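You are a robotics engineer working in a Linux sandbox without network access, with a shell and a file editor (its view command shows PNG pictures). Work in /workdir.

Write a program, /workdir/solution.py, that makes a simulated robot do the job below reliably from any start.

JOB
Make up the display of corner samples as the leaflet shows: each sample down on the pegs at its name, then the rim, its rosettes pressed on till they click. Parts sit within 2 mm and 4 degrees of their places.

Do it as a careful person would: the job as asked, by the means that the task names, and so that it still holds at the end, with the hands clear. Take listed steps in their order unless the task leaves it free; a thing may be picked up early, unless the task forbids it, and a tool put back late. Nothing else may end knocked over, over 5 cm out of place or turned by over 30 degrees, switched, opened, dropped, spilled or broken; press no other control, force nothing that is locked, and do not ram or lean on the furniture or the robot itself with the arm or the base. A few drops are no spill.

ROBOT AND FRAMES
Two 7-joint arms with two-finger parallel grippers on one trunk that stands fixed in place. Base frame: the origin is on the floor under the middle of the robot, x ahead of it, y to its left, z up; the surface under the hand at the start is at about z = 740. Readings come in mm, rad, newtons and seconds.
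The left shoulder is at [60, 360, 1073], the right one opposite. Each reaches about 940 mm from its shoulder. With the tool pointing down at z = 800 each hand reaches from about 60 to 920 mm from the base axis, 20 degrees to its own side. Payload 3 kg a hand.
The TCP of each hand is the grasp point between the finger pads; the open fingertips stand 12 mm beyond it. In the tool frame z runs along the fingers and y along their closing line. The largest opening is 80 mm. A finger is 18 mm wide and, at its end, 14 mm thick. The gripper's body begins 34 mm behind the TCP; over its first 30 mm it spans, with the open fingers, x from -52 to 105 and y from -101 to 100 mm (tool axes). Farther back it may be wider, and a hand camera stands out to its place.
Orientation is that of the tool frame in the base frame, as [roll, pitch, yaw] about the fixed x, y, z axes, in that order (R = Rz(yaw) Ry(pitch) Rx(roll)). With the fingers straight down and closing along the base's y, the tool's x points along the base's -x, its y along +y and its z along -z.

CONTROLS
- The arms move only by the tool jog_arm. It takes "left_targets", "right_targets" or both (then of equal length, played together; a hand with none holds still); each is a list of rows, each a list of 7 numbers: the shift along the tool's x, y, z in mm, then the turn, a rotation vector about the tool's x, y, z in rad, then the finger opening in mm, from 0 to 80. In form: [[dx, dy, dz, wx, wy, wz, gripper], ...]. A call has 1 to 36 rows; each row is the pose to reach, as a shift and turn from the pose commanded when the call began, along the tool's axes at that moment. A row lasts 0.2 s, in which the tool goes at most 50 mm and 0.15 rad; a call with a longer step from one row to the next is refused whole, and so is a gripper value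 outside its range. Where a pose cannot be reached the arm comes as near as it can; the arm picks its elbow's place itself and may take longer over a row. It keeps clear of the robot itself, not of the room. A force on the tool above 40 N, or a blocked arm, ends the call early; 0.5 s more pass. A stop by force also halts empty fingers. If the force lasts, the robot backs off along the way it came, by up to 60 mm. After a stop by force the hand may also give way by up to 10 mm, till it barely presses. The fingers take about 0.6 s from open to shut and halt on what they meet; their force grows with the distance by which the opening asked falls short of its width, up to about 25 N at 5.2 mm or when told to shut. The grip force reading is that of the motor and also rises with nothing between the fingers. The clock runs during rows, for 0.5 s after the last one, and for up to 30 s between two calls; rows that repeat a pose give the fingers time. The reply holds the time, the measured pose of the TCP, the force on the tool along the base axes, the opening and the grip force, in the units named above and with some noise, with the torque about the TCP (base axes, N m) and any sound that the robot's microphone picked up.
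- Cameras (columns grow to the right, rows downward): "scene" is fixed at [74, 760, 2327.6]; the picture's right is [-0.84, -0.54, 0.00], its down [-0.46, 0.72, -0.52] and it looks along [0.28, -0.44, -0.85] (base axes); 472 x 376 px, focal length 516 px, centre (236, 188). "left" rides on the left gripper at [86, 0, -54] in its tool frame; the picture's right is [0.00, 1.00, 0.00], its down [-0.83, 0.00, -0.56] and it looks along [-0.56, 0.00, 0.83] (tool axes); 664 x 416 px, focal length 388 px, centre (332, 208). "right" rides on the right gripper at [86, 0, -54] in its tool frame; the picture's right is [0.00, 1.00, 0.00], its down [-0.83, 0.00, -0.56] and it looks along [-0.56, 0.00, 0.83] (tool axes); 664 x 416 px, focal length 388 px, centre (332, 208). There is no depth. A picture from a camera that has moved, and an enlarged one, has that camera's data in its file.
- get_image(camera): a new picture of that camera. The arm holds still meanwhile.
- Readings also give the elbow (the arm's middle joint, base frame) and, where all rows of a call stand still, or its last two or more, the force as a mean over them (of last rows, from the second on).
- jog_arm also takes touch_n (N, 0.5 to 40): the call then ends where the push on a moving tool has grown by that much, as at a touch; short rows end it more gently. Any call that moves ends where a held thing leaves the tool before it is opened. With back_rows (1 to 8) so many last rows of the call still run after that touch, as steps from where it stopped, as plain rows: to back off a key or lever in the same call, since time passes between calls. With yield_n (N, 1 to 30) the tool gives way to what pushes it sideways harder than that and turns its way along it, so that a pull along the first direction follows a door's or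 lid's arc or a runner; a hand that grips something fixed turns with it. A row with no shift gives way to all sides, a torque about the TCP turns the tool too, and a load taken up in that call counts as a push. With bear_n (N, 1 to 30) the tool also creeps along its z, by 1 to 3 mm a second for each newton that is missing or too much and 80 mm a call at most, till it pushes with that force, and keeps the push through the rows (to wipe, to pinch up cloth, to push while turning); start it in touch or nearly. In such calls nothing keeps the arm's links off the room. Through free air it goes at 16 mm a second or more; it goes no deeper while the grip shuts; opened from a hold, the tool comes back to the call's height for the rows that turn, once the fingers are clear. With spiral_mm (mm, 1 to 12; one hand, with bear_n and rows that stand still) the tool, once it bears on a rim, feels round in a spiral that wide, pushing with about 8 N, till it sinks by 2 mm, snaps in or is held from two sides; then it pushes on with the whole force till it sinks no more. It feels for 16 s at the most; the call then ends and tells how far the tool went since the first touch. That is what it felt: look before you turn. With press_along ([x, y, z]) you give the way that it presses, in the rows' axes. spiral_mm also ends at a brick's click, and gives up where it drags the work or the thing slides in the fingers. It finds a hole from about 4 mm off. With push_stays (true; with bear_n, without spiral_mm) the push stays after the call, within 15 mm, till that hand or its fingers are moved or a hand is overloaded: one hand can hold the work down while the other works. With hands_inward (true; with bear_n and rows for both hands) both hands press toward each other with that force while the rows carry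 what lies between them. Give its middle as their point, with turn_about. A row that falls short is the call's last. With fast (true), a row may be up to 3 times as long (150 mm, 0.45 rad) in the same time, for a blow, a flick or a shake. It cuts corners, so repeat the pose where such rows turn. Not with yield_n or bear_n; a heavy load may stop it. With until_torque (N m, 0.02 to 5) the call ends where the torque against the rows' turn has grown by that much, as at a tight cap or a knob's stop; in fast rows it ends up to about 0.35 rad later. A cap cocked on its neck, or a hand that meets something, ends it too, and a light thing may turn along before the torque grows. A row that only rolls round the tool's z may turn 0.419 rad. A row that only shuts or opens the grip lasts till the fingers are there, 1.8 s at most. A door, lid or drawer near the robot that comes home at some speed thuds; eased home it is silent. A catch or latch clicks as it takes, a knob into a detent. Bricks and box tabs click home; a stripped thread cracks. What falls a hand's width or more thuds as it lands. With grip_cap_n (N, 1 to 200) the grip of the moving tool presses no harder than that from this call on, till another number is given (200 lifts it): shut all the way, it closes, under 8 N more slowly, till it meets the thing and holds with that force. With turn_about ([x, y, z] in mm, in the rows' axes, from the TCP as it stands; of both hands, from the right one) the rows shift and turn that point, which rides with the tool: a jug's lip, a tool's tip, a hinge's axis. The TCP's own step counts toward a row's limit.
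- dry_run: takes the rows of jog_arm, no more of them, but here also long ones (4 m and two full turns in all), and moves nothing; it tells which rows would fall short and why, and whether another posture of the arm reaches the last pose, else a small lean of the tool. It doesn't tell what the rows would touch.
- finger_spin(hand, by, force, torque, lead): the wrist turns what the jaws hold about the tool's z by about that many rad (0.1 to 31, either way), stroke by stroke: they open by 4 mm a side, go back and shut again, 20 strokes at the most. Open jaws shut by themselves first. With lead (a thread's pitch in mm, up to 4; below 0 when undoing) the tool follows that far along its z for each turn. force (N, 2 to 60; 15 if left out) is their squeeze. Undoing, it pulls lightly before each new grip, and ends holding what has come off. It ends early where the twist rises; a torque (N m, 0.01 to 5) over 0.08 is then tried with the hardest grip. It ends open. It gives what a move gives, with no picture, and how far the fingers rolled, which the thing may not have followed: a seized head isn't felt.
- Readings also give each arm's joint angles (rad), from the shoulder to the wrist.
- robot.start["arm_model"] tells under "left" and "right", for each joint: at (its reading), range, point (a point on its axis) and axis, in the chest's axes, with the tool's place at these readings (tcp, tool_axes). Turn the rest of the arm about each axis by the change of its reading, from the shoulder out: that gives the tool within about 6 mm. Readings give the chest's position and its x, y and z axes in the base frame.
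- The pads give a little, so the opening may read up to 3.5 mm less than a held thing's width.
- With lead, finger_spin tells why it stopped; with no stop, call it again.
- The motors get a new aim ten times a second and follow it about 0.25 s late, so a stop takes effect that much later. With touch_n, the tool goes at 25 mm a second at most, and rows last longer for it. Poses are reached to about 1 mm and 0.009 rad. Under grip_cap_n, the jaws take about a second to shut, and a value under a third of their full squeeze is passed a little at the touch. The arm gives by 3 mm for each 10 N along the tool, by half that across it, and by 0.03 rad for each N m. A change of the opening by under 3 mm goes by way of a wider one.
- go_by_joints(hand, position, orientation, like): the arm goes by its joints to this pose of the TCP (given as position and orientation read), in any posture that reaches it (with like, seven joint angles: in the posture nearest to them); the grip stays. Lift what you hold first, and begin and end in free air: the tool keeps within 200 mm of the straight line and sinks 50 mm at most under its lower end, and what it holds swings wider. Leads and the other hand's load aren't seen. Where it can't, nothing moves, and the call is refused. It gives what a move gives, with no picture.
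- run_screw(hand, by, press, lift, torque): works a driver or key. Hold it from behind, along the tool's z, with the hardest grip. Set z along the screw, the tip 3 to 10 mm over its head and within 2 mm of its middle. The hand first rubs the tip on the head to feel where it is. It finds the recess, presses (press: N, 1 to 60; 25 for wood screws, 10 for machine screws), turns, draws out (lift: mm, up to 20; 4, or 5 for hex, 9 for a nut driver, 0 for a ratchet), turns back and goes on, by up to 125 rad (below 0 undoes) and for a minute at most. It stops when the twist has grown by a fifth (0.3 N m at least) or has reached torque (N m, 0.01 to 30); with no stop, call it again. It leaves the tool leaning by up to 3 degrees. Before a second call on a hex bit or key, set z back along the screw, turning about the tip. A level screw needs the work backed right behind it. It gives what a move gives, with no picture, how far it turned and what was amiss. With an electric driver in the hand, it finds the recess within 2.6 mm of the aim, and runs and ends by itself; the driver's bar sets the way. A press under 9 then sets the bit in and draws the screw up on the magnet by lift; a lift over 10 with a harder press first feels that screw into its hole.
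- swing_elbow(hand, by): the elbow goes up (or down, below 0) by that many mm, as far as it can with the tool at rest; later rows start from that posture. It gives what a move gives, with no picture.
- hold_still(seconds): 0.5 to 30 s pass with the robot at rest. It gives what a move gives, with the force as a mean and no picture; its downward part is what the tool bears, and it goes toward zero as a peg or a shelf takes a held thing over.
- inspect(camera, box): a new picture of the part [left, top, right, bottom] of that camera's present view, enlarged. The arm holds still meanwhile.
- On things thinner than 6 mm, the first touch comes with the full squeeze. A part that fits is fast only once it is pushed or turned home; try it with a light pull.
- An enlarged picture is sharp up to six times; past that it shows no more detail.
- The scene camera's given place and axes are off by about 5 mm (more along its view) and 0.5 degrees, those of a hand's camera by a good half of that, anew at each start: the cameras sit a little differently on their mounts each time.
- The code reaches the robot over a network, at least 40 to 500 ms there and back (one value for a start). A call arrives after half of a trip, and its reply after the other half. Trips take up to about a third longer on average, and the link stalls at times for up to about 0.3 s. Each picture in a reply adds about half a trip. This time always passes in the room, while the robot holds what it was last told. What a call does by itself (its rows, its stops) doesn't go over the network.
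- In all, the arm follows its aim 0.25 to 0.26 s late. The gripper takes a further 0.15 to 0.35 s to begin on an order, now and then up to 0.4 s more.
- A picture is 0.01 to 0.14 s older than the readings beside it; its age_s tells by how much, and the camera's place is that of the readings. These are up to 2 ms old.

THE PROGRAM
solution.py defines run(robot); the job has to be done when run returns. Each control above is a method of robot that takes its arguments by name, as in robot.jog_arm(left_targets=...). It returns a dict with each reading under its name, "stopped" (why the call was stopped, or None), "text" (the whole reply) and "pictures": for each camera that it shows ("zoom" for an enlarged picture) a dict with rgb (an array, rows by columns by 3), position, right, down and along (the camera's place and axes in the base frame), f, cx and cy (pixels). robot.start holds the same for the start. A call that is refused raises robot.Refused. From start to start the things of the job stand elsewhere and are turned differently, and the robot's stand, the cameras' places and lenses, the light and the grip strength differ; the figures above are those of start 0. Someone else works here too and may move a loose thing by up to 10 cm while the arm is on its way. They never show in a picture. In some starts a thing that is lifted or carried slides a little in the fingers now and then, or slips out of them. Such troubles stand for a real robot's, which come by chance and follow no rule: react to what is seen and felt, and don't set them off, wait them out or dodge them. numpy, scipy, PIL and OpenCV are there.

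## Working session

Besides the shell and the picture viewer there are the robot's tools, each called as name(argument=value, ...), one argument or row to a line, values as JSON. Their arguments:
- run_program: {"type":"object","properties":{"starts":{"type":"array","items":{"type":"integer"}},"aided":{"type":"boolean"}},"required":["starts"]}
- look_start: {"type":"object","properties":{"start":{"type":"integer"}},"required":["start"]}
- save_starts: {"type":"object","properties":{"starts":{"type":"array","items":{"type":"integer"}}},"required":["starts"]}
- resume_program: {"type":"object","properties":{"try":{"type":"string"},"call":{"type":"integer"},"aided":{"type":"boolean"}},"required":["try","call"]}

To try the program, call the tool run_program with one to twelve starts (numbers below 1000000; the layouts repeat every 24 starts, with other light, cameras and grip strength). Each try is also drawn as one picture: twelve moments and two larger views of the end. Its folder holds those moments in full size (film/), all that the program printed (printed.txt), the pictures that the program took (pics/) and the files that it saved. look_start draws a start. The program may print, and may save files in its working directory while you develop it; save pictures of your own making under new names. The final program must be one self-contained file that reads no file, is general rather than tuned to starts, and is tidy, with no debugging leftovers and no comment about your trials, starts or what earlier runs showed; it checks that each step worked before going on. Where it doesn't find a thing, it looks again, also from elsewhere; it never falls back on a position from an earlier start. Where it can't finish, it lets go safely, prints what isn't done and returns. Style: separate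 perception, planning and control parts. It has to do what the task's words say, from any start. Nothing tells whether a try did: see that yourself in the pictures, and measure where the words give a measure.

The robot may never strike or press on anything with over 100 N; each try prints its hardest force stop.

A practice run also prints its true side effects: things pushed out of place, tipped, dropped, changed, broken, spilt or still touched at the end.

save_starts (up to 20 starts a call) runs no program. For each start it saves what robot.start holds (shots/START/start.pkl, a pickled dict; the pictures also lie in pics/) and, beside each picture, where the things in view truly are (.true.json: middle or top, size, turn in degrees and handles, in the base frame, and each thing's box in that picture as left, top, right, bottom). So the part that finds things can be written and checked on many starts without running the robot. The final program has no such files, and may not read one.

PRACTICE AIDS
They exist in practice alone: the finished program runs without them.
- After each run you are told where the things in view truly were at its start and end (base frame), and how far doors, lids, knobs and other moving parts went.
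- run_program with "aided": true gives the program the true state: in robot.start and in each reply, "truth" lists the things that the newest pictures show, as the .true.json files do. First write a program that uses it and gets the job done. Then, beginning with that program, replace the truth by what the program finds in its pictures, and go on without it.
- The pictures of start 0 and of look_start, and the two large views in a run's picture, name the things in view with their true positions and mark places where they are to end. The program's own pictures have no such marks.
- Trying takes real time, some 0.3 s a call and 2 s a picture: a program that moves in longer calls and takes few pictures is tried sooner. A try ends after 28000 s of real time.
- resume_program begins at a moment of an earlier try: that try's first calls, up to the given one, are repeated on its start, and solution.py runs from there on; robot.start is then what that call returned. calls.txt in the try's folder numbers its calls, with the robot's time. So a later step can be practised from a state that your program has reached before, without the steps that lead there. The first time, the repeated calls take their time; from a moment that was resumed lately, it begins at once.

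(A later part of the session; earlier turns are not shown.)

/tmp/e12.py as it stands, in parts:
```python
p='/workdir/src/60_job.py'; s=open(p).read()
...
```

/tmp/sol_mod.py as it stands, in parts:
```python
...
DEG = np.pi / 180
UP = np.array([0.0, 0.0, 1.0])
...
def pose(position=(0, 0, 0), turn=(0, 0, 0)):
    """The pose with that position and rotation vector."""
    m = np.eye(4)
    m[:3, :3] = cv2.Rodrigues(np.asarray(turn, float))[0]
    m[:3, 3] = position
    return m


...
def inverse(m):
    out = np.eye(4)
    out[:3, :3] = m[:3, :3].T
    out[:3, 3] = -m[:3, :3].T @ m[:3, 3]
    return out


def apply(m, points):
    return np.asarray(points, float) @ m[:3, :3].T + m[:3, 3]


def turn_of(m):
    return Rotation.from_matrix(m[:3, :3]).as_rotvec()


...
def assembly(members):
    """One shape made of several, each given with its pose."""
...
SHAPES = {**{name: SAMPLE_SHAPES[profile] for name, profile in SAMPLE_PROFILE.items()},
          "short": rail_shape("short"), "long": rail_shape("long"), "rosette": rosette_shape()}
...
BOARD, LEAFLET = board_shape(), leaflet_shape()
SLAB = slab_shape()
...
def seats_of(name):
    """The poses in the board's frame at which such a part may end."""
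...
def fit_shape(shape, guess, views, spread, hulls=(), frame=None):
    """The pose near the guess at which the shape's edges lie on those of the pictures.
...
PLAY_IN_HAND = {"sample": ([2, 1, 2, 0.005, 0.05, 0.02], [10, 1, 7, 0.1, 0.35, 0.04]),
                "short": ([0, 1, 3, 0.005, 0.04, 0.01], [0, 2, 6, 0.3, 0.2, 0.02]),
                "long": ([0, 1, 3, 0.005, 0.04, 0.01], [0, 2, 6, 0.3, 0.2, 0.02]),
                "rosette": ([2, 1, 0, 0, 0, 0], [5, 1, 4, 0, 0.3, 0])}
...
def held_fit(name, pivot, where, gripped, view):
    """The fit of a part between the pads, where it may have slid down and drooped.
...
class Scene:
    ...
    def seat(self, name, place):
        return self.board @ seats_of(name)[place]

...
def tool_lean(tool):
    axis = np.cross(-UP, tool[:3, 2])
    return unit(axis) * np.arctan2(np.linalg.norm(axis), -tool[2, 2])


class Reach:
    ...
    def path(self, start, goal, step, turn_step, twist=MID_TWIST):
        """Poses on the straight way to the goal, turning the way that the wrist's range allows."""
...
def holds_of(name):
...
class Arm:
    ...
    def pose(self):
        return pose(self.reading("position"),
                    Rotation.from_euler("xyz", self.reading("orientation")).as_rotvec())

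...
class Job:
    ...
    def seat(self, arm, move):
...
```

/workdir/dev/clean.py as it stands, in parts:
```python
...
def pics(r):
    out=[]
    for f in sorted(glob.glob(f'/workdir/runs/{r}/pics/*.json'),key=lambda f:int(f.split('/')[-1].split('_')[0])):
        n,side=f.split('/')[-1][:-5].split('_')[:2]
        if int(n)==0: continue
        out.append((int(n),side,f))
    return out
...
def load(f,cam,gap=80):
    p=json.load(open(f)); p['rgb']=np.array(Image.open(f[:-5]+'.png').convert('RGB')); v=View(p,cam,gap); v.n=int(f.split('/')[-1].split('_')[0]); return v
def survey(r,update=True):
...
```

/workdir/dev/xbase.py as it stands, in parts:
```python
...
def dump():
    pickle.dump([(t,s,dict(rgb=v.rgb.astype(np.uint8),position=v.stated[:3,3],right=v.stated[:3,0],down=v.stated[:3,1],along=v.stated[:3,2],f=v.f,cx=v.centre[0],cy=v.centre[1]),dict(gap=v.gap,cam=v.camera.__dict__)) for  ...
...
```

View /workdir/view/m.png

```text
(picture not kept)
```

```bash
cd /workdir; cat src/45_plan.py
```

```text
# ======================================================================================
# Planning: grips, moves and routes
# ======================================================================================

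@dataclass(frozen=True)
class Grip:
    width: float
    clearance: float      # of the fingertips over what the part lies on
    most_rise: float      # how much higher than that the fingers may take it


GRIPS = {"sample": Grip(LEG_WIDTH, 4.0, 3.0), "short": Grip(RAIL_WIDTH, 3.2, 4.5), "long": Grip(RAIL_WIDTH, 3.2, 4.5),
         "rosette": Grip(2 * ROSETTE_PROFILE[0][0], 2.7, 3.5)}
LEANS = np.array([0, 10, -10, 20, -20, 26, -26, 32, 37, 42, 47, 51]) * DEG      # about the closing line
SIDE_ROLL = 12 * DEG
SWEEPS = (0, 12, -12, 26, -26)      # how far one finger may draw a rosette along as the two shut
TIP_BEYOND, FINGER_HALF, WIDEST = 11.5, 9.0, 80
# The room that the open fingers leave round the part, the room round them, and what that costs.
PICK_ROOMS = ((8, 4, 0), (6, 2, 1.5), (3, 1, 5), (2, 0, 12))
# How far one swing may shift and turn the tool, and the room that it then needs beside and below.
SWINGS = ((np.inf, np.inf, 20, 12), (130, 0.7, 8, 8), (55, 0.3, 1, 4))


@dataclass(eq=False)
class Hold:
    """A way to hold a part."""
    spot: np.ndarray      # a frame under the gripped spot, in the part's frame; y is the closing line
    tool: np.ndarray      # the tool in the part's frame
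    cost: float
    exact: bool           # whether the part's place in the hand is known well enough to seat it


def grip_spots(name):
    """Where a part can be gripped: (frame, cost, whether it may be seated so)."""
    if name == "rosette":
        return [(pose((ahead, 0, 0)), abs(ahead) / 3, ahead == 0) for ahead in (0, 3, -3, 5.5)]
    if name in SLOTS:
        # Near a leg's end, with the corner toward the camera, the fingers fit between neighbours.
        return [(flat_pose(*((along, 9) if leg == 0 else (9, along)), 0, (leg + back) * np.pi / 2),
                 0.3 * back + (70 - along) / 20, along == 70 and not back)
                for leg in (0, 1) for along in (70, 55, 40) for back in (0, 2)]
    # Beside a seated rail there is room for a finger only between the samples' ends.
    between = FIRST_TIP_Y - LEG * np.sqrt(0.5) - SLOT_PITCH * np.arange(0.5, 5)
    seating = [0, ROW_X] if name == "short" else abs(between)
    others = [0, 45, 90, 120, RAIL_LENGTH[name] / 2 - 32]
    return [(pose((along, 0, 0)), (along / 70) ** 2, exact) for exact, spots in ((True, seating), (False, others))
            for along in sorted({sign * spot for spot in spots for sign in (1, -1)})]


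@cache
def holds_of(name):
    holds = []
    for spot, cost, exact in grip_spots(name):
        for lean in LEANS:
            height = GRIPS[kind_of(name)].clearance + TIP_BEYOND * np.cos(lean) + FINGER_HALF * abs(np.sin(lean))
            tool = spot @ tool_pose(height * UP, 0, (0, lean, 0))
            inside = np.abs(apply(tool, HAND)[:, None] - SHAPES[name].boxes[:, :3]) < SHAPES[name].boxes[:, 3:] + 4
            if not inside.all(2).any():
                upright = name != "rosette" or abs(lean) < 27 * DEG
                holds.append(Hold(spot, tool, cost + (lean / (15 * DEG)) ** 2, exact and upright))
    if name == "rosette":       # one that has tumbled is met from the side, or even from below
        holds += [Hold(np.eye(4), tool_pose(5 * UP, 0, (0, lean * DEG, 0)) @ pose((aside, 0, -depth)),
                       8 + abs(lean) / 8 + abs(aside) / 3, False)
                  for lean in (*range(-35, -70, -10), *range(57, 170, 8))
                  for aside, depth in ((0, 5), (0, 8), (5, 7), (-5, 7), (8, 7), (-8, 7))]
    return holds


def handover_holds(name):
    """The holds of two hands that face each other on a rail: at its middle, and beside that."""
    holds = sorted(holds_of(name), key=lambda hold: hold.cost)
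    return holds[0], next(hold for hold in holds if hold.spot[0, 3] > 60)


def bite(name, tool):
    """How much of the part's wall the pads cover at most. tool: its pose in the part's frame."""
    if name != "rosette":
        return np.inf
    wall = ROSETTE_PROFILE[1][1]
    x, _, z = apply(inverse(tool), np.linspace(0, wall, 20)[:, None] * UP).T
    return wall * np.mean((abs(x) < FINGER_HALF + 0.5) & (z < TIP_BEYOND))


def centred_between_pads(where, hold):
    """A part's pose in the tool's frame, once the pads have turned and pushed it to lie between them."""
    spot = where @ hold.spot @ pose(7 * UP)
    wanted = np.sign(spot[1, 1]) * np.array([0, 1, 0])
    turn = pose(turn=np.cross(spot[:3, 1], wanted))
    return pose(spot[:3, 3] * [1, 0, 1]) @ turn @ pose(-spot[:3, 3]) @ where


@dataclass(eq=False)
class Pick:
    side: str
    hold: Hold
    stance: np.ndarray    # the part's pose, of those that are alike the one that the hold refers to
    tool: np.ndarray
    opening: float
    cost: float
    square: bool          # whether the fingers meet the part just as the hold has it

    def follow(self, part, before):
        """Goes along with a new measure of the part. False if the change calls for a new plan."""
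        change = part.pose @ inverse(before)
        if part.name == "rosette" and tilt_of(inverse(before) @ part.pose) < 10 * DEG:
            change = pose(part.middle - apply(before, part.shape.middle))
        shift = (change @ self.tool - self.tool)[:3, 3]
        self.tool, self.stance = change @ self.tool, change @ self.stance
        return np.linalg.norm(shift) < 2.5 and np.linalg.norm(turn_of(change)) < 3 * DEG


@dataclass(eq=False)
class Ending:
    """A way to bring a part to its place."""
    side: str
    hold: Hold
    target: np.ndarray    # the part's pose when it is let go
    place: int
    cost: float


@dataclass(eq=False)
class Move:
    part: Part
    pick: Pick
    target: np.ndarray    # None where the part is to be turned over
    place: int = None     # None where the part is only set aside


@dataclass(eq=False)
class Load:
    """A part in the hand."""
    part: Part
    hold: Hold
    gripped: np.ndarray   # the part's pose in the tool's frame when it was taken
    where: np.ndarray     # and now

    def has_slipped(self):
        """Whether it has slid or turned between the pads by too much to be seated so."""
        pivot = self.hold.spot @ pose(10 * UP)
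        slip = inverse(self.gripped @ pivot) @ self.where @ pivot
        return slip[2, 3] < -6 or np.linalg.norm(turn_of(slip)) > 8 * DEG


def release_poses(name):
    """Poses about its seat at which a part may be let go, with their costs.

    A long rail may be let go once it is on the posts, where the hand can't follow it down.
    """
    poses = [(np.eye(4), 0)]
    if name == "long":
        poses += [(pose(rise * UP) @ pose(10 * UP, (roll * DEG, 0, 0)) @ pose(-10 * UP), 1 + abs(roll) / 3)
                  for rise, roll in ((4, 0), (4, 4), (4, -4), (8, 0), (8, 4), (8, -4), (8, 8), (8, -8))]
    return poses


def put_downs(name, tool):
    """Where the tool may let go of a part, from where that will lie, with costs; level first.

    tool: its pose in the part's frame. Where the hand leans too far, the part is let go tilted.
    """
    shape = SHAPES[name]
    fingers = apply(raised(tool, -2), finger_points(round(GRIPS[kind_of(name)].width)))
    body, choices = np.vstack([shape.points, fingers]), []
    for angle in sorted(range(-112, 113, 8), key=abs):
        turn = pose(shape.middle, angle * DEG * tool[:3, 1]) @ pose(-shape.middle)
        turned = raised(turn @ tool, -apply(turn, body)[:, 2].min())
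        if apply(turned, HAND)[:, 2].min() > 4:
            choices.append((turned, (angle / 5) ** 2))
    return choices


class Planner:
    def __init__(self, scene, reaches):
        self.scene, self.reaches = scene, reaches
        self.failed = []      # poses of the tool at which a grip went wrong

    # ---- taking a part up

    def pick_at(self, name, hold, stance, roll, sweep, room):
        """The tool's pose, opening and cost for this hold, and whether it meets the part squarely.

        The hand is rolled about the part, and stands aside by sweep. None if there is no room.
        """
        grip = GRIPS[kind_of(name)]
        pivot = hold.spot @ pose(7 * UP)
        centred = stance @ pivot @ pose(turn=(roll, 0, 0)) @ inverse(pivot) @ hold.tool
        if sweep and abs(room.overlap(stance, [sweep * hold.tool[:3, 1]], 0)) > 2:
            return None
        for play, slack, cost in PICK_ROOMS:
            least = round(grip.width + 2 * play + 10 * abs(np.sin(roll)))
            opening = min(least + 2 * abs(sweep), WIDEST)
            tool = centred @ pose((0, np.sign(sweep) * (opening - least) / 2, 0))
            fingers = finger_points(opening, opening - grip.width if sweep else 0)
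            rise = max(room.overlap(tool, fingers, slack) + 1.2, 0)
            if rise <= grip.most_rise:
                rise = max(room.overlap(tool, HAND, slack + 1) + 1, rise)
            tool = raised(tool, rise)
            if rise <= grip.most_rise and (lack := max(5 - bite(name, inverse(stance) @ tool), 0)) < 2.8:
                doubt = 6 * sum(np.linalg.norm(other[:3, 3] - tool[:3, 3]) < 12
                                and np.linalg.norm(turn_of(inverse(other) @ tool)) < 0.4 for other in self.failed)
                cost += rise + lack ** 2 + doubt + (roll / (6 * DEG)) ** 2 / 2 + np.sqrt(abs(sweep) / 4)
                return tool, opening, cost, rise < 1 and abs(roll) < 0.01 and not sweep
        return None

    def picks(self, part, room, holds, awkward):
        """The free ways to take the part with these holds; awkward: also with the hand rolled or aside."""
        stances = part.pose @ likenesses(part.name)
        for hold in holds:
            tools = stances @ hold.tool
            spares = np.max([reach.spare(tools) for reach in self.reaches.values()], axis=0)
            for stance in stances[(spares > (-60 if awkward else 0)) & (tools[:, 2, 2] < -0.5)]:
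                slant = np.arcsin((stance @ hold.spot)[2, 1])
                if not awkward:
                    ways = [(0, 0)]
                elif part.name == "rosette":
                    ways = [(-slant, sweep) for sweep in SWEEPS if abs(slant) < 0.2]
                else:
                    ways = [(roll, 0) for roll in {0, -slant / 2, -slant, SIDE_ROLL - slant, -SIDE_ROLL - slant}]
                for tool, opening, cost, square in filter(None, (
                        self.pick_at(part.name, hold, stance, *way, room) for way in ways)):
                    for side, reach in self.reaches.items():
                        if (strain := reach.strain(tool)) < np.inf:
                            yield Pick(side, hold, stance, tool, opening, cost + hold.cost + strain, square)

    def difficulty(self, part):
        """The cost of the plainest way to take the part. One that lies on the board comes first."""
        if part.pose is None:
            return np.inf
        if self.scene.beyond_board(part.middle) < 0:
            return -1.0
        picks = self.picks(part, Room(self.scene, [part], firm=True), holds_of(part.name), tilt_of(part.pose) > 2 * DEG)
        return min((pick.cost for pick in picks), default=part.middle[0])

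    # ---- putting it down

    def endings(self, part):
        """For each arm, hold and free place, the best way to seat the part."""
        room, name = Room(self.scene, [part]), part.name
        releases, release_costs = zip(*release_poses(name))
        gap = round(GRIPS[kind_of(name)].width)
        rooms = ((gap + 8, 3, 0), (gap, 1, 1))
        endings = []
        for place in self.scene.free_places(name):
            targets = (self.scene.seat(name, place) @ likenesses(name)[:, None] @ releases).reshape(-1, 4, 4)
            for hold in holds_of(name):
                for side, reach in self.reaches.items() if hold.exact else ():
                    tools = targets @ hold.tool
                    costs = hold.cost + reach.strain(tools) + np.resize(release_costs, len(tools))
                    best = None
                    for k in np.argsort(costs):
                        if costs[k] >= (best.cost if best else np.inf):
                            break
                        extra = next((cost for opening, slack, cost in rooms
                                      if room.hand_fits(tools[k], opening, slack)), np.inf)
                        extra += 3 * (room.overlap(tools[k], HAND, 6) > -2)
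                        if costs[k] + extra < (best.cost if best else np.inf):
                            best = Ending(side, hold, targets[k], place, costs[k] + extra)
                    endings += [best] if best else []
        return sorted(endings, key=lambda ending: ending.cost)

    def free_poses(self, part, room):
        """Poses on the bare table in front of the board with room round the part, and their costs."""
        scene = self.scene
        room_round = cv2.distanceTransform((room.heights < scene.table + 1).astype(np.uint8), cv2.DIST_L2, 5)
        x, y = np.mgrid[-350:-170:15, -480:481:15].reshape(2, -1)
        middles = apply(scene.board, np.c_[x, y, np.full(len(x), -BOARD_THICKNESS)])
        outline = surface_points(part.shape.boxes * [1, 1, 0, 1, 1, 0], 20) - part.shape.middle * [1, 1, 0]
        poses, costs = [], []
        for yaw in np.arange(0, 360, 30 if part.name in RAIL_LENGTH else 45) * DEG:
            turn = flat_pose(0, 0, 0, yaw)
            around = room_round[tuple(scene.cells(middles[:, None] + apply(turn, outline)))].min(1)
            for middle, free in zip(middles[around > 18], around[around > 18]):
                poses.append(pose(middle) @ turn @ pose(-part.shape.middle * [1, 1, 0]))
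                costs.append(max(36 - free, 0) / 3)
        return np.array(poses).reshape(-1, 4, 4), np.array(costs)

    def parking(self, part, grips, endings, room):
        """Where to set the part aside, so that it can be seated from there.

        grips: (side, tool at the start, tool in the part's frame at the end, cost).
        Gives the number of the grip to use, and the part's pose.
        """
        poses, costs = self.free_poses(part, room)
        onward = np.full(len(poses), 30.0)
        for ending in endings[:24]:
            tools = poses[:, None] @ likenesses(part.name)[::3 if part.name == "rosette" else 1] @ ending.hold.tool
            way = np.linalg.norm(poses[:, :2, 3] - ending.target[:2, 3], axis=1) / 300
            onward = np.minimum(onward, ending.cost + way + self.reaches[ending.side].strain(tools).min(1))
        costs = costs + onward + np.linalg.norm(poses[:, :2, 3] - part.pose[:2, 3], axis=1) / 300
        totals = []
        for side, start, tool, cost in grips:
            reach = self.reaches[side]
            turn = abs(reach.twist(poses @ tool) - reach.twist(start))
            totals.append(cost + costs + reach.strain(poses @ tool) + (turn / np.pi) ** 2)
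        totals = np.array(totals)
        opening = round(GRIPS[kind_of(part.name)].width + 14)
        for index in np.argsort(totals, axis=None)[:300]:
            i, j = np.unravel_index(index, totals.shape)
            tool = poses[j] @ grips[i][2]
            if (totals[i, j] < np.inf and room.overlap(tool, finger_points(opening), 6) < 2
                    and room.overlap(tool, HAND, 10) < -3):
                return i, poses[j]
        return None

    def refuge(self, side, load):
        """Where to set aside a part that is already in the hand. None if there is no room."""
        part = load.part
        held = inverse(load.where)
        grips = [(side, part.pose @ held, tool, cost) for tool, cost in put_downs(part.name, held)[:3]]
        found = grips and self.parking(part, grips, self.endings(part), Room(self.scene, [part]))
        return found[1] if found else None

    def put_down(self, side, load, target):
        """The tool's pose at which to let the load go, so that it comes to lie at the target."""
        room, gap = Room(self.scene, [load.part]), round(GRIPS[kind_of(load.part.name)].width)
        tools = (target @ tool for tool, _ in put_downs(load.part.name, inverse(load.where))[:3])
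        return next((tool for tool in tools if self.reaches[side].spare(tool) > 0
                     and room.hand_fits(raised(tool, 2), gap, 1)), None)

    # ---- what to do next

    def seating_move(self, part, endings, room):
        if tilt_of(part.pose) > 2 * DEG:
            return None
        if part.overturned:
            picks = self.picks(part, room, handover_holds(part.name)[:1], awkward=False)
            pick = min((pick for pick in picks if pick.square), key=lambda pick: pick.cost, default=None)
            return pick and Move(part, pick, None)
        best, move = np.inf, None
        picks = self.picks(part, room, list({ending.hold: 0 for ending in endings}), awkward=False)
        for pick in picks:
            for ending in endings:
                way = np.linalg.norm(ending.target[:2, 3] - part.middle[:2]) / 300
                cost = pick.cost + ending.cost - pick.hold.cost + way
                if (pick.square and pick.hold is ending.hold and pick.side == ending.side and cost < best
                        and cost < endings[0].cost + 12):
                    best, move = cost, Move(part, pick, ending.target, ending.place)
        return move

    def parking_move(self, part, endings, room):
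        plain = tilt_of(part.pose) < 2 * DEG and part.name != "rosette"
        picks = list(self.picks(part, room, holds_of(part.name), awkward=False)) if plain else []
        picks = picks or list(self.picks(part, room, holds_of(part.name), awkward=True))
        picks = [pick for side in SIDES
                 for pick in sorted((p for p in picks if p.side == side), key=lambda p: p.cost)[:10]]
        picks = [pick for pick in picks if put_downs(part.name, pick.hold.tool)]
        grips = [(pick.side, pick.tool, put_downs(part.name, pick.hold.tool)[0][0], pick.cost) for pick in picks]
        found = grips and self.parking(part, grips, endings, room)
        return Move(part, picks[found[0]], found[1]) if found else None

    def neighbours(self, points, distance, waiting):
        """The loose parts within that distance of the points, nearest first."""
        apart = {other: other.distance(points) for other in self.scene.known(waiting) if other.place is None}
        return sorted((other for other in apart if apart[other] < distance), key=apart.get)

    def suspects(self, part, waiting):
        """The loose parts beside the grips that went wrong on this one, once there are several."""
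        spots = [tool[:3, 3] for tool in self.failed if part.distance([tool[:3, 3]]) < 15]
        return self.neighbours(spots, 45, waiting) if spots[1:] else []

    def forget_grips(self, part):
        """With this part gone, the grips that went wrong beside it may work."""
        self.failed = [tool for tool in self.failed if part.distance([tool[:3, 3]]) > 45]

    def hindrances(self, part, waiting):
        """The fewest loose parts, nearest first, without which this one could be taken."""
        near = self.neighbours(apply(part.pose, part.shape.skin), 60, waiting)
        for group in [[other] for other in near] + [near] * (len(near) > 1):
            room = Room(self.scene, [part, *group], firm=True)
            holds = [hold for hold in holds_of(part.name) if hold.cost < 5]
            if any(self.picks(part, room, holds, awkward=tilt_of(part.pose) > 2 * DEG)):
                yield from group

    def squatters(self, part):
        """The other loose parts that lie on a free place of this one."""
        seats = [self.scene.seat(part.name, place) for place in self.scene.free_places(part.name)]
        return [other for other in self.scene.known([part]) if other.place is None and any(
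            covered_share(other.shape, other.pose, part.shape, seat)
            or covered_share(part.shape, seat, other.shape, other.pose) for seat in seats)]

    def next_move(self, part, waiting=()):
        """The move that seats the part or, failing that, brings that nearer. None if there is none.

        waiting: the parts that this one is in the way of; it is then only set aside.
        """
        def first_of(others):
            return next(filter(None, (self.next_move(other, [*waiting, part]) for other in others)), None)

        if not waiting and (squatters := self.squatters(part)):
            return first_of(squatters)
        room, endings = Room(self.scene, [part], firm=True), self.endings(part)
        return (first_of(self.suspects(part, [*waiting, part]))
                or (not waiting and self.seating_move(part, endings, room))
                or self.parking_move(part, endings, room)
                or first_of(self.hindrances(part, [*waiting, part])))

    # ---- routes and poses for the empty hand

    def route(self, side, start, goal, opening, load=None):
        """A free way to the goal, or None: the poses between a straight rise and a straight descent.

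        The arm swings from each to the next by its joints, for on long straight moves its elbow strays.
        """
        reach, scene = self.reaches[side], self.scene
        room = Room(scene, [load.part] if load else [])
        points = np.vstack([HAND, surface_points(finger_boxes(opening), 8)]
                           + ([apply(load.where, surface_points(load.part.shape.boxes, 10))] if load else []))

        def in_the_open(tool):
            x, y, _ = apply(inverse(scene.board), tool[:3, 3])
            return pose(scene.board[:3, :3] @ [min(x, -130) - x, np.clip(y, -250, 250) - y, 0]) @ tool

        def drawn_back(tool):
            return pose(-110 * unit(tool[:3, 2] * [1, 1, 0] + 0.2 * scene.board[:3, 0])) @ tool

        def can_swing(joints, end, slack, clearance):
            """Whether the swing between two sets of joint angles is free, and gets the tool to that end."""
            tools = reach.swing(*joints)
            return (np.linalg.norm((tools[-1] - end)[:3, 3]) < 12
                    and all(room.overlap(tool, points, slack) < -clearance for tool in tools))

        def leg(a, b):
            """Its cost, and the ends of its swings; these are the shorter, the less room there is."""
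            line = reach.path(a, b, 20, 0.08)
            line_is_free = all(room.overlap(tool, points, 1) < -4 for tool in line)
            for step, turn, slack, clearance in SWINGS if line_is_free else SWINGS[:1]:
                ends = reach.path(a, b, step, turn)
                joints = [reach.joints_for(tool) for tool in (a, *ends)]
                if all(can_swing(pair, end, slack, clearance) for pair, end in zip(pairwise(joints), ends)):
                    return len(line) + 8 * len(ends) + 10 * np.maximum(-reach.spare(np.array(ends)), 0).sum(), ends
            return np.inf, []

        best, way = np.inf, None
        for height in scene.table + np.array([0, 85, 130, 200]):
            first, last = (raised(tool, max(height - tool[2, 3], 0)) for tool in (start, goal))
            rises = (first[2, 3] - start[2, 3], last[2, 3] - goal[2, 3])
            climb = sum(6 + rise / (2.5 if load else 10) for rise in rises if rise)     # a load may slip: keep it low
            detours = [in_the_open(first), in_the_open(last), drawn_back(first), drawn_back(last)]
            for via in ([], *zip(detours), detours[:2]):
                stops = [first, *via, last]
                if climb + sum(len(reach.path(a, b, 20, 0.08)) + 8 for a, b in pairwise(stops)) < best:
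                    costs, ends = zip(*map(leg, stops, stops[1:]))
                    if climb + sum(costs) < best:
                        best, way = climb + sum(costs), sum(ends, [first])
        return way

    def lookout(self, side, mount, point, distance, yaw):
        """A free pose, as near as may be to the one asked, from which the camera looks at the point."""
        room, choices = Room(self.scene), []
        for turn in np.arange(-180, 180, 30):
            for tilt in (30, 15, 0, -15, -30):
                for farther in (1, 1.25, 1.6):
                    tool = look_pose(mount, point, distance * farther, yaw + turn * DEG, tilt * DEG)
                    cost = (abs(turn) / 30 + abs(tilt - 15) / 12 + 5 * (farther - 1)
                            + self.reaches[side].strain(tool))
                    choices.append((cost, tool))
        for cost, tool in sorted(choices, key=lambda choice: choice[0]):
            if (cost < np.inf and room.overlap(tool, HAND, 20) < -20
                    and room.overlap(tool, finger_points(80), 20) < -20):
                return tool
        return None

    def press_pose(self, point, handy):
        """The arm, the handy one if it can, and the pose with which the shut fingertips rest on that point."""
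        room, choices = Room(self.scene), []
        for yaw in np.arange(0, 360, 30) * DEG:
            for lean in LEANS[:5]:
                lowest_edge = pose((-FINGER_HALF * np.sign(lean), 0, TIP_BEYOND))
                tool = flat_pose(*point, yaw) @ tool_pose((0, 0, 0), 0, (0, lean, 0)) @ inverse(lowest_edge)
                choices += [(reach.strain(tool) + (lean / (8 * DEG)) ** 2 + (side != handy), side, tool)
                            for side, reach in self.reaches.items()]
        for cost, side, tool in sorted(choices, key=lambda choice: choice[0]):
            if cost < np.inf and room.hand_fits(raised(tool, 1.5), 0, 3):
                return side, tool
        return None


def look_pose(mount, point, distance, yaw, pitch):
    """The tool's pose at which its camera has the point in the middle of its picture."""
    tool = flat_pose(0, 0, 0, yaw) @ pose(turn=(0, pitch, 0)) @ DOWN
    tool[:3, 3] = point - apply(tool @ mount, (0, 0, distance))
    return tool
```

```bash
cd /workdir; sed -n 110,258p src/20_fit.py; grep -h "^\[[0-9]*\]   board " runs/04[01]_start*/trace.txt runs/03[5-9]_start*/trace.txt | awk '{print $NF}' | sort -n | awk '{a[NR]=$1} END{print NR, a[1],a[2],a[3],a[5],a[10],a[20],a[int(NR/20)],a[int(NR/10)],a[int(NR/2)]}'; grep -h "inhand False" runs/04[01]_start*/trace.txt runs/03[5-9]_start*/trace.txt | wc -l;  grep -h "inhand True" runs/04[01]_start*/trace.txt runs/03[5-9]_start*/trace.txt | wc -l; sed -n '/^class Room/,$p' src/40_reach.py
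```

```text
    def __init__(self, view, shape, where, hulls, reach):
        """reach: how far to search to either side, in mm at the shape."""
        points = apply(where, shape.points)
        normals = shape.normals @ where[:3, :3].T
        facing = np.einsum("nij,nj->ni", normals, unit(view.eye - points))
        outline = facing.prod(1) < 0
        keep = outline | (shape.sharp & (facing > 0).all(1))
        lifted = points + 0.1 * normals.sum(1)
        keep[keep] = view.sees(lifted[keep], [*hulls, *world_hulls(shape, where)])
        self.view, self.count = view, keep.sum()
        self.local, self.points, self.outline = shape.points[keep], points[keep], outline[keep]
        if not self.count:
            return
        self.pixels = view.project(self.points)
        along = view.project(self.points + 0.5 * shape.tangents[keep] @ where[:3, :3].T) - self.pixels
        self.scale = view.f / ((self.points - view.eye) @ view.pose[:3, 2])
        foreshortening = np.minimum(2 * np.linalg.norm(along, axis=1) / self.scale, 1)
        self.weight = shape.weights[keep] * foreshortening * np.where(self.outline, 1, 0.5)
        along = unit(along)
        self.across = along[:, ::-1] * [-1, 1]
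        self.step = max(0.5, reach * np.median(self.scale) / self.STEPS)
        self.offsets = np.arange(-self.STEPS, self.STEPS + 1) * self.step
        spread = np.clip(0.3 * shape.lengths[keep] * foreshortening * self.scale, 0.3, 5)
        self.find_peaks(along * spread[:, None])

    def find_peaks(self, aside):
        span = np.arange(-self.STEPS - 3, self.STEPS + 4) * self.step
        line = self.pixels[:, None] + self.across[:, None] * span[None, :, None]
        blur = max(0.7, round(self.step * 1.6) / 2)
        values = sum(self.view.read(line + k * aside[:, None], blur) for k in (-1, 0, 1)) / 3
        change = np.linalg.norm((values[:, 4:] - values[:, :-4]) * [1, 1.3, 1.3], axis=2)
        before, middle, after = change[:, :-2], change[:, 1:-1], change[:, 2:]
        peak = (middle > before) & (middle >= after) & self.view.in_frame(line[:, 3:-3], 1)
        bend = np.minimum(before - 2 * middle + after, -1e-6)
        self.places = self.offsets + self.step * np.clip(0.5 * (before - after) / bend, -0.5, 0.5)
        self.strength = peak * middle ** 2 / (middle ** 2 + 0.07 ** 2)
        self.contrast = middle

    def shift_rate(self):
        """Pixels across each edge for each mm that its point moves along the base's axes."""
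        axes = self.view.pose[:3, :3]
        slope = ((self.pixels - self.view.centre) / self.view.f * self.across).sum(1)
        return self.scale[:, None] * (self.across @ axes[:, :2].T - slope[:, None] * axes[:, 2])

    def jacobian(self, frame):
        """The same for a shift and a turn in that frame."""
        rate = self.shift_rate() @ frame[:3, :3]
        return np.c_[rate, np.cross(apply(inverse(frame), self.points), rate)]

    def match(self, shifts, width):
        """For each edge, moved by shifts, the best peak near it: its place and its worth."""
        worth = self.strength * np.exp(-0.5 * ((self.places - shifts[:, None]) / width) ** 2)
        best = (worth * self.contrast ** 0.3).argmax(1)
        rows = np.arange(self.count)
        return self.places[rows, best], worth[rows, best]

    def worth_table(self, width):
        kernel = np.exp(-0.5 * ((self.offsets[:, None] - self.offsets) / width) ** 2).astype("f")
        return (self.strength[:, :, None].astype("f") * kernel).max(1)


@dataclass
class Fit:
    pose: np.ndarray
    quality: float = 0.0      # share of the visible edges that the pictures confirm
    seen: float = 0.0         # length of the visible edges


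def scan_views(shape, where, views, hulls, reach):
    scans = [EdgeScan(view, shape, where, hulls, reach) for view in views]
    return [scan for scan in scans if scan.count >= 4]


def search_step(scans, frame, spread, rng):
    """The best of many trial moves, drawn ever closer round the best so far."""
    tables = [(s.jacobian(frame) / s.step, s.worth_table(1.6 * s.step), s.weight) for s in scans]
    best, width = np.zeros((1, 6)), spread
    for count in (1500, 500, 300):
        trials = best[rng.integers(len(best), size=count)] + rng.uniform(-1, 1, (count, 6)) * width
        trials = np.vstack([best, trials])
        score = 0
        for rate, table, weight in tables:
            index = np.rint(trials @ rate.T + EdgeScan.STEPS).astype(int)
            inside = (index >= 0) & (index < table.shape[1])
            score = score + (table[np.arange(len(table)), index * inside] * inside) @ weight
        score = score * (1 - 0.01 * ((trials / spread) ** 2).sum(1))
        best, width = trials[np.argsort(-score)[:8]], width / 3
    return best[0]


def solve_step(scans, frame, drift, prior, width):
    """Reweighted least squares on the nearest peaks. width: their tolerance in mm."""
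    rates = [s.jacobian(frame) for s in scans]
    move = np.zeros(6)
    for _ in range(6):
        normal, right = np.diag(prior ** -2.0), -drift * prior ** -2.0
        for scan, rate in zip(scans, rates):
            tolerance = max(0.8, width * np.median(scan.scale))
            places, worth = scan.match(rate @ move, tolerance)
            weight = worth * scan.weight / 10 / (0.3 ** 2 + (0.15 * scan.scale) ** 2)
            normal += rate.T @ (rate * weight[:, None])
            right += rate.T @ (places * weight)
        move = np.linalg.solve(normal, right)
    return move


def edge_quality(scans):
    """The share of the edges that the pictures confirm, and their length."""
    total = sum(s.weight.sum() for s in scans)
    confirmed = sum(s.match(np.zeros(s.count), max(0.8, 0.4 * np.median(s.scale)))[1] @ s.weight
                    for s in scans)
    return confirmed / max(total, 1e-6), total


def fit_shape(shape, guess, views, spread, hulls=(), frame=None):
    """The pose near the guess at which the shape's edges lie on those of the pictures.

    spread: how far off the guess may be, as three shifts and three turns in frame
    (by default the base's axes at the shape's middle).
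    """
    spread = np.maximum(np.asarray(spread, float), 1e-4)
    if frame is None:
        frame = pose(apply(guess, shape.middle))
    lever = np.abs(apply(inverse(frame) @ guess, shape.points)).max(0)
    sweep = spread[3:] * np.hypot(lever[[1, 0, 0]], lever[[2, 2, 1]])
    reach = max(spread[:3].max(), sweep.max())
    rng = np.random.default_rng(0)
    drift, where = np.zeros(6), guess
    stages = [(1.0, None)] * int(reach > 1) + [(2.5 / reach, None)] * int(reach > 6)
    for share, width in stages + [(0, 0.7), (0, 0.4), (0, 0.3)]:
        scans = scan_views(shape, where, views, hulls, max(2.0, 1.5 * reach * share))
        if not scans:
            return Fit(guess)
        if width is None:
            drift = drift + search_step(scans, frame, spread * share, rng)
        else:
            drift = drift + solve_step(scans, frame, drift, spread / 2, width)
        where = frame @ pose(drift[:3], drift[3:]) @ inverse(frame) @ guess
    return Fit(where, *edge_quality(scan_views(shape, where, views, hulls, 2.0)))


def skin_colour(shape, where, views, hulls=()):
    """The median features of a shape's top, or None if it is out of sight."""
    points = apply(where, shape.skin + 0.3 * UP)
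    values = [view.read(view.project(points[seen])[:, None])[:, 0] for view in views
              for seen in [view.sees(points, hulls)] if seen.sum() > 5]
    return np.median(np.vstack(values), axis=0) if values else None


643 0.51 0.52 0.55 0.55 0.56 0.58 0.59 0.62 0.71
0
1156
class Room:
    """The scene's heights, for asking whether something fits."""

    def __init__(self, scene, without=(), firm=False):
        self.scene, self.heights, self.widened = scene, scene.heights(without, firm), {}

    def overlap(self, where, points, slack):
        """By how much these points must rise to be clear of all that is within slack of them."""
        if slack not in self.widened:
            outline = cv2.MORPH_ELLIPSE if slack < 8 else cv2.MORPH_RECT
            self.widened[slack] = cv2.dilate(self.heights,
                                             cv2.getStructuringElement(outline, (2 * slack + 1,) * 2))
        points = apply(where, points)
        return (self.widened[slack][tuple(self.scene.cells(points))] - points[:, 2]).max()

    def hand_fits(self, tool, gap, slack):
        return (self.overlap(tool, finger_points(gap), slack) < -0.5
                and self.overlap(tool, HAND, slack + 1) < -1)
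```

```bash
cd /workdir; cat > dev/t_b128.py <<'E'
from clean import *
import os
r='051_start128'
if not os.path.exists(f'/tmp/sv_{r}.pkl'): pickle.dump(survey(r,False),open(f'/tmp/sv_{r}.pkl','wb'))
sc,cams,W=pickle.load(open(f'/tmp/sv_{r}.pkl','rb')); P={n:(s,f) for n,s,f in pics(r)}
def V(*ns,gap=40): return [load(P[n][1],cams[P[n][0]],gap) for n in ns]
N={p.name:p for p in sc.parts}
for n in ('gold','black'): N[n].place=0; N[n].pose=sc.seat(n,0)
shape=assembly([(BOARD,np.eye(4)),(SLAB,np.eye(4))]+[(N[n].shape,seats_of(n)[0]) for n in ('gold','black')])
if __name__=='__main__':
  print(sc.board[:3,3])
  for n in (213,215,234,242,259,269,287,295,320,333,335):
    v=V(n,gap=18); pt=apply(sc.seat('red',0),N['red'].shape.middle); t0=time.time()
    print(n,[(round(f.quality,2),round(f.seen)) for f in (fit_shape(shape,sc.board,v,s,(),pose(pt)) for s in ([3,3,0,0,0,.008],[14,14,0,0,0,.05]))],round(time.time()-t0,2))
  v=V(208,gap=18)[0]
  for h in holds_of('walnut'):
    if abs(h.spot[0,3]-70)<.1 or abs(h.spot[1,3]-70)<.1:
      if abs(tool_lean(h.tool)).max()<.01 and not h.exact:
        g=inverse(h.tool); piv=h.spot@pose(10*UP); t0=time.time(); f=held_fit('walnut',piv,g,g,v); print(h.spot[:2,3],round(f.quality,2),turn_of(inverse(g@piv)@inverse(v.tool)@f.pose@piv)/DEG,time.time()-t0)
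        for d in range(32,100,8):
          for sink in (0,4,8):
            hs=np.copysign(1,apply(inverse(piv),SHAPES['walnut'].middle)[0]); st=g@piv@pose(-sink*UP,(0,hs*d*DEG,0))@inverse(piv)
            f=fit_shape(SHAPES['walnut'],v.tool@st,[v],np.multiply(PLAY_IN_HAND['sample'][0],[1.5,1,1.5,6,2,1]),frame=v.tool@st@piv)
            if f.quality>.5: print('   ',d,sink,round(f.quality,2),round(f.seen),turn_of(inverse(g@piv)@inverse(v.tool)@f.pose@piv)/DEG,(inverse(g@piv)@inverse(v.tool)@f.pose@piv)[:3,3])
E
timeout 500 dev/py t_b128.py
```

```text
[654.3  -66.13 753.98]
213 [(np.float64(0.17), 1790), (np.float64(0.21), 2055)] 0.26
215 [(np.float64(0.15), 1544), (np.float64(0.16), 1539)] 0.24
234 [(np.float64(0.11), 896), (np.float64(0.12), 1127)] 0.16
242 [(np.float64(0.08), 881), (np.float64(0.11), 1162)] 0.17
259 [(np.float64(0.16), 1426), (np.float64(0.19), 1567)] 0.21
269 [(np.float64(0.15), 1473), (np.float64(0.17), 1508)] 0.21
287 [(np.float64(0.15), 1551), (np.float64(0.17), 1678)] 0.24
295 [(np.float64(0.17), 1335), (np.float64(0.17), 1423)] 0.2
320 [(0.0, 0), (0.0, 0)] 0.0
333 [(0.0, 0), (0.0, 0)] 0.0
335 [(np.float64(0.11), 1138), (np.float64(0.12), 1072)] 0.18
[70.  9.] 0.82 [ 0.16  4.42 -0.13] 0.30721545219421387
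[ 9. 70.] 0.82 [ 0.16  4.43 -0.13] 0.3280313014984131
    32 0 0.55 137 [ 0.1  37.75 -0.69] [ 0.98  0.04 -2.95]
    32 4 0.59 131 [ 0.13 37.76 -0.85] [ 1.89  0.01 -3.76]
    32 8 0.58 130 [-0.66 37.42 -0.53] [ 3.88 -0.02 -6.6 ]
    40 0 0.57 134 [ 0.29 37.88 -0.68] [ 1.16  0.05 -3.17]
    40 4 0.58 131 [ 0.4  38.35 -0.44] [ 2.26  0.21 -3.51]
    40 8 0.51 137 [-0.4  36.92 -1.05] [ 2.78  0.22 -6.84]
    48 0 0.52 180 [ 0.34 41.55 -0.94] [ 1.47  0.03 -0.91]
    48 4 0.86 251 [ 0.89 53.07 -1.17] [ 0.64  0.15 -8.43]
    48 8 0.86 248 [ 0.92 53.11 -1.1 ] [ 0.84  0.13 -8.58]
    56 0 0.74 236 [ 0.76 55.2  -1.4 ] [ 2.2   0.1  -6.35]
    56 4 0.87 251 [ 0.92 53.12 -1.17] [ 0.69  0.15 -8.46]
    56 8 0.87 248 [ 0.94 53.14 -1.1 ] [ 0.88  0.14 -8.6 ]
    64 0 0.51 241 [-0.5  58.75  0.34] [ 0.95 -0.3   0.73]
    64 4 0.76 231 [ 0.81 55.25 -1.24] [ 2.72  0.14 -6.85]
    64 8 0.62 240 [ 0.87 56.52 -1.23] [ 2.51  0.15 -7.3 ]
```

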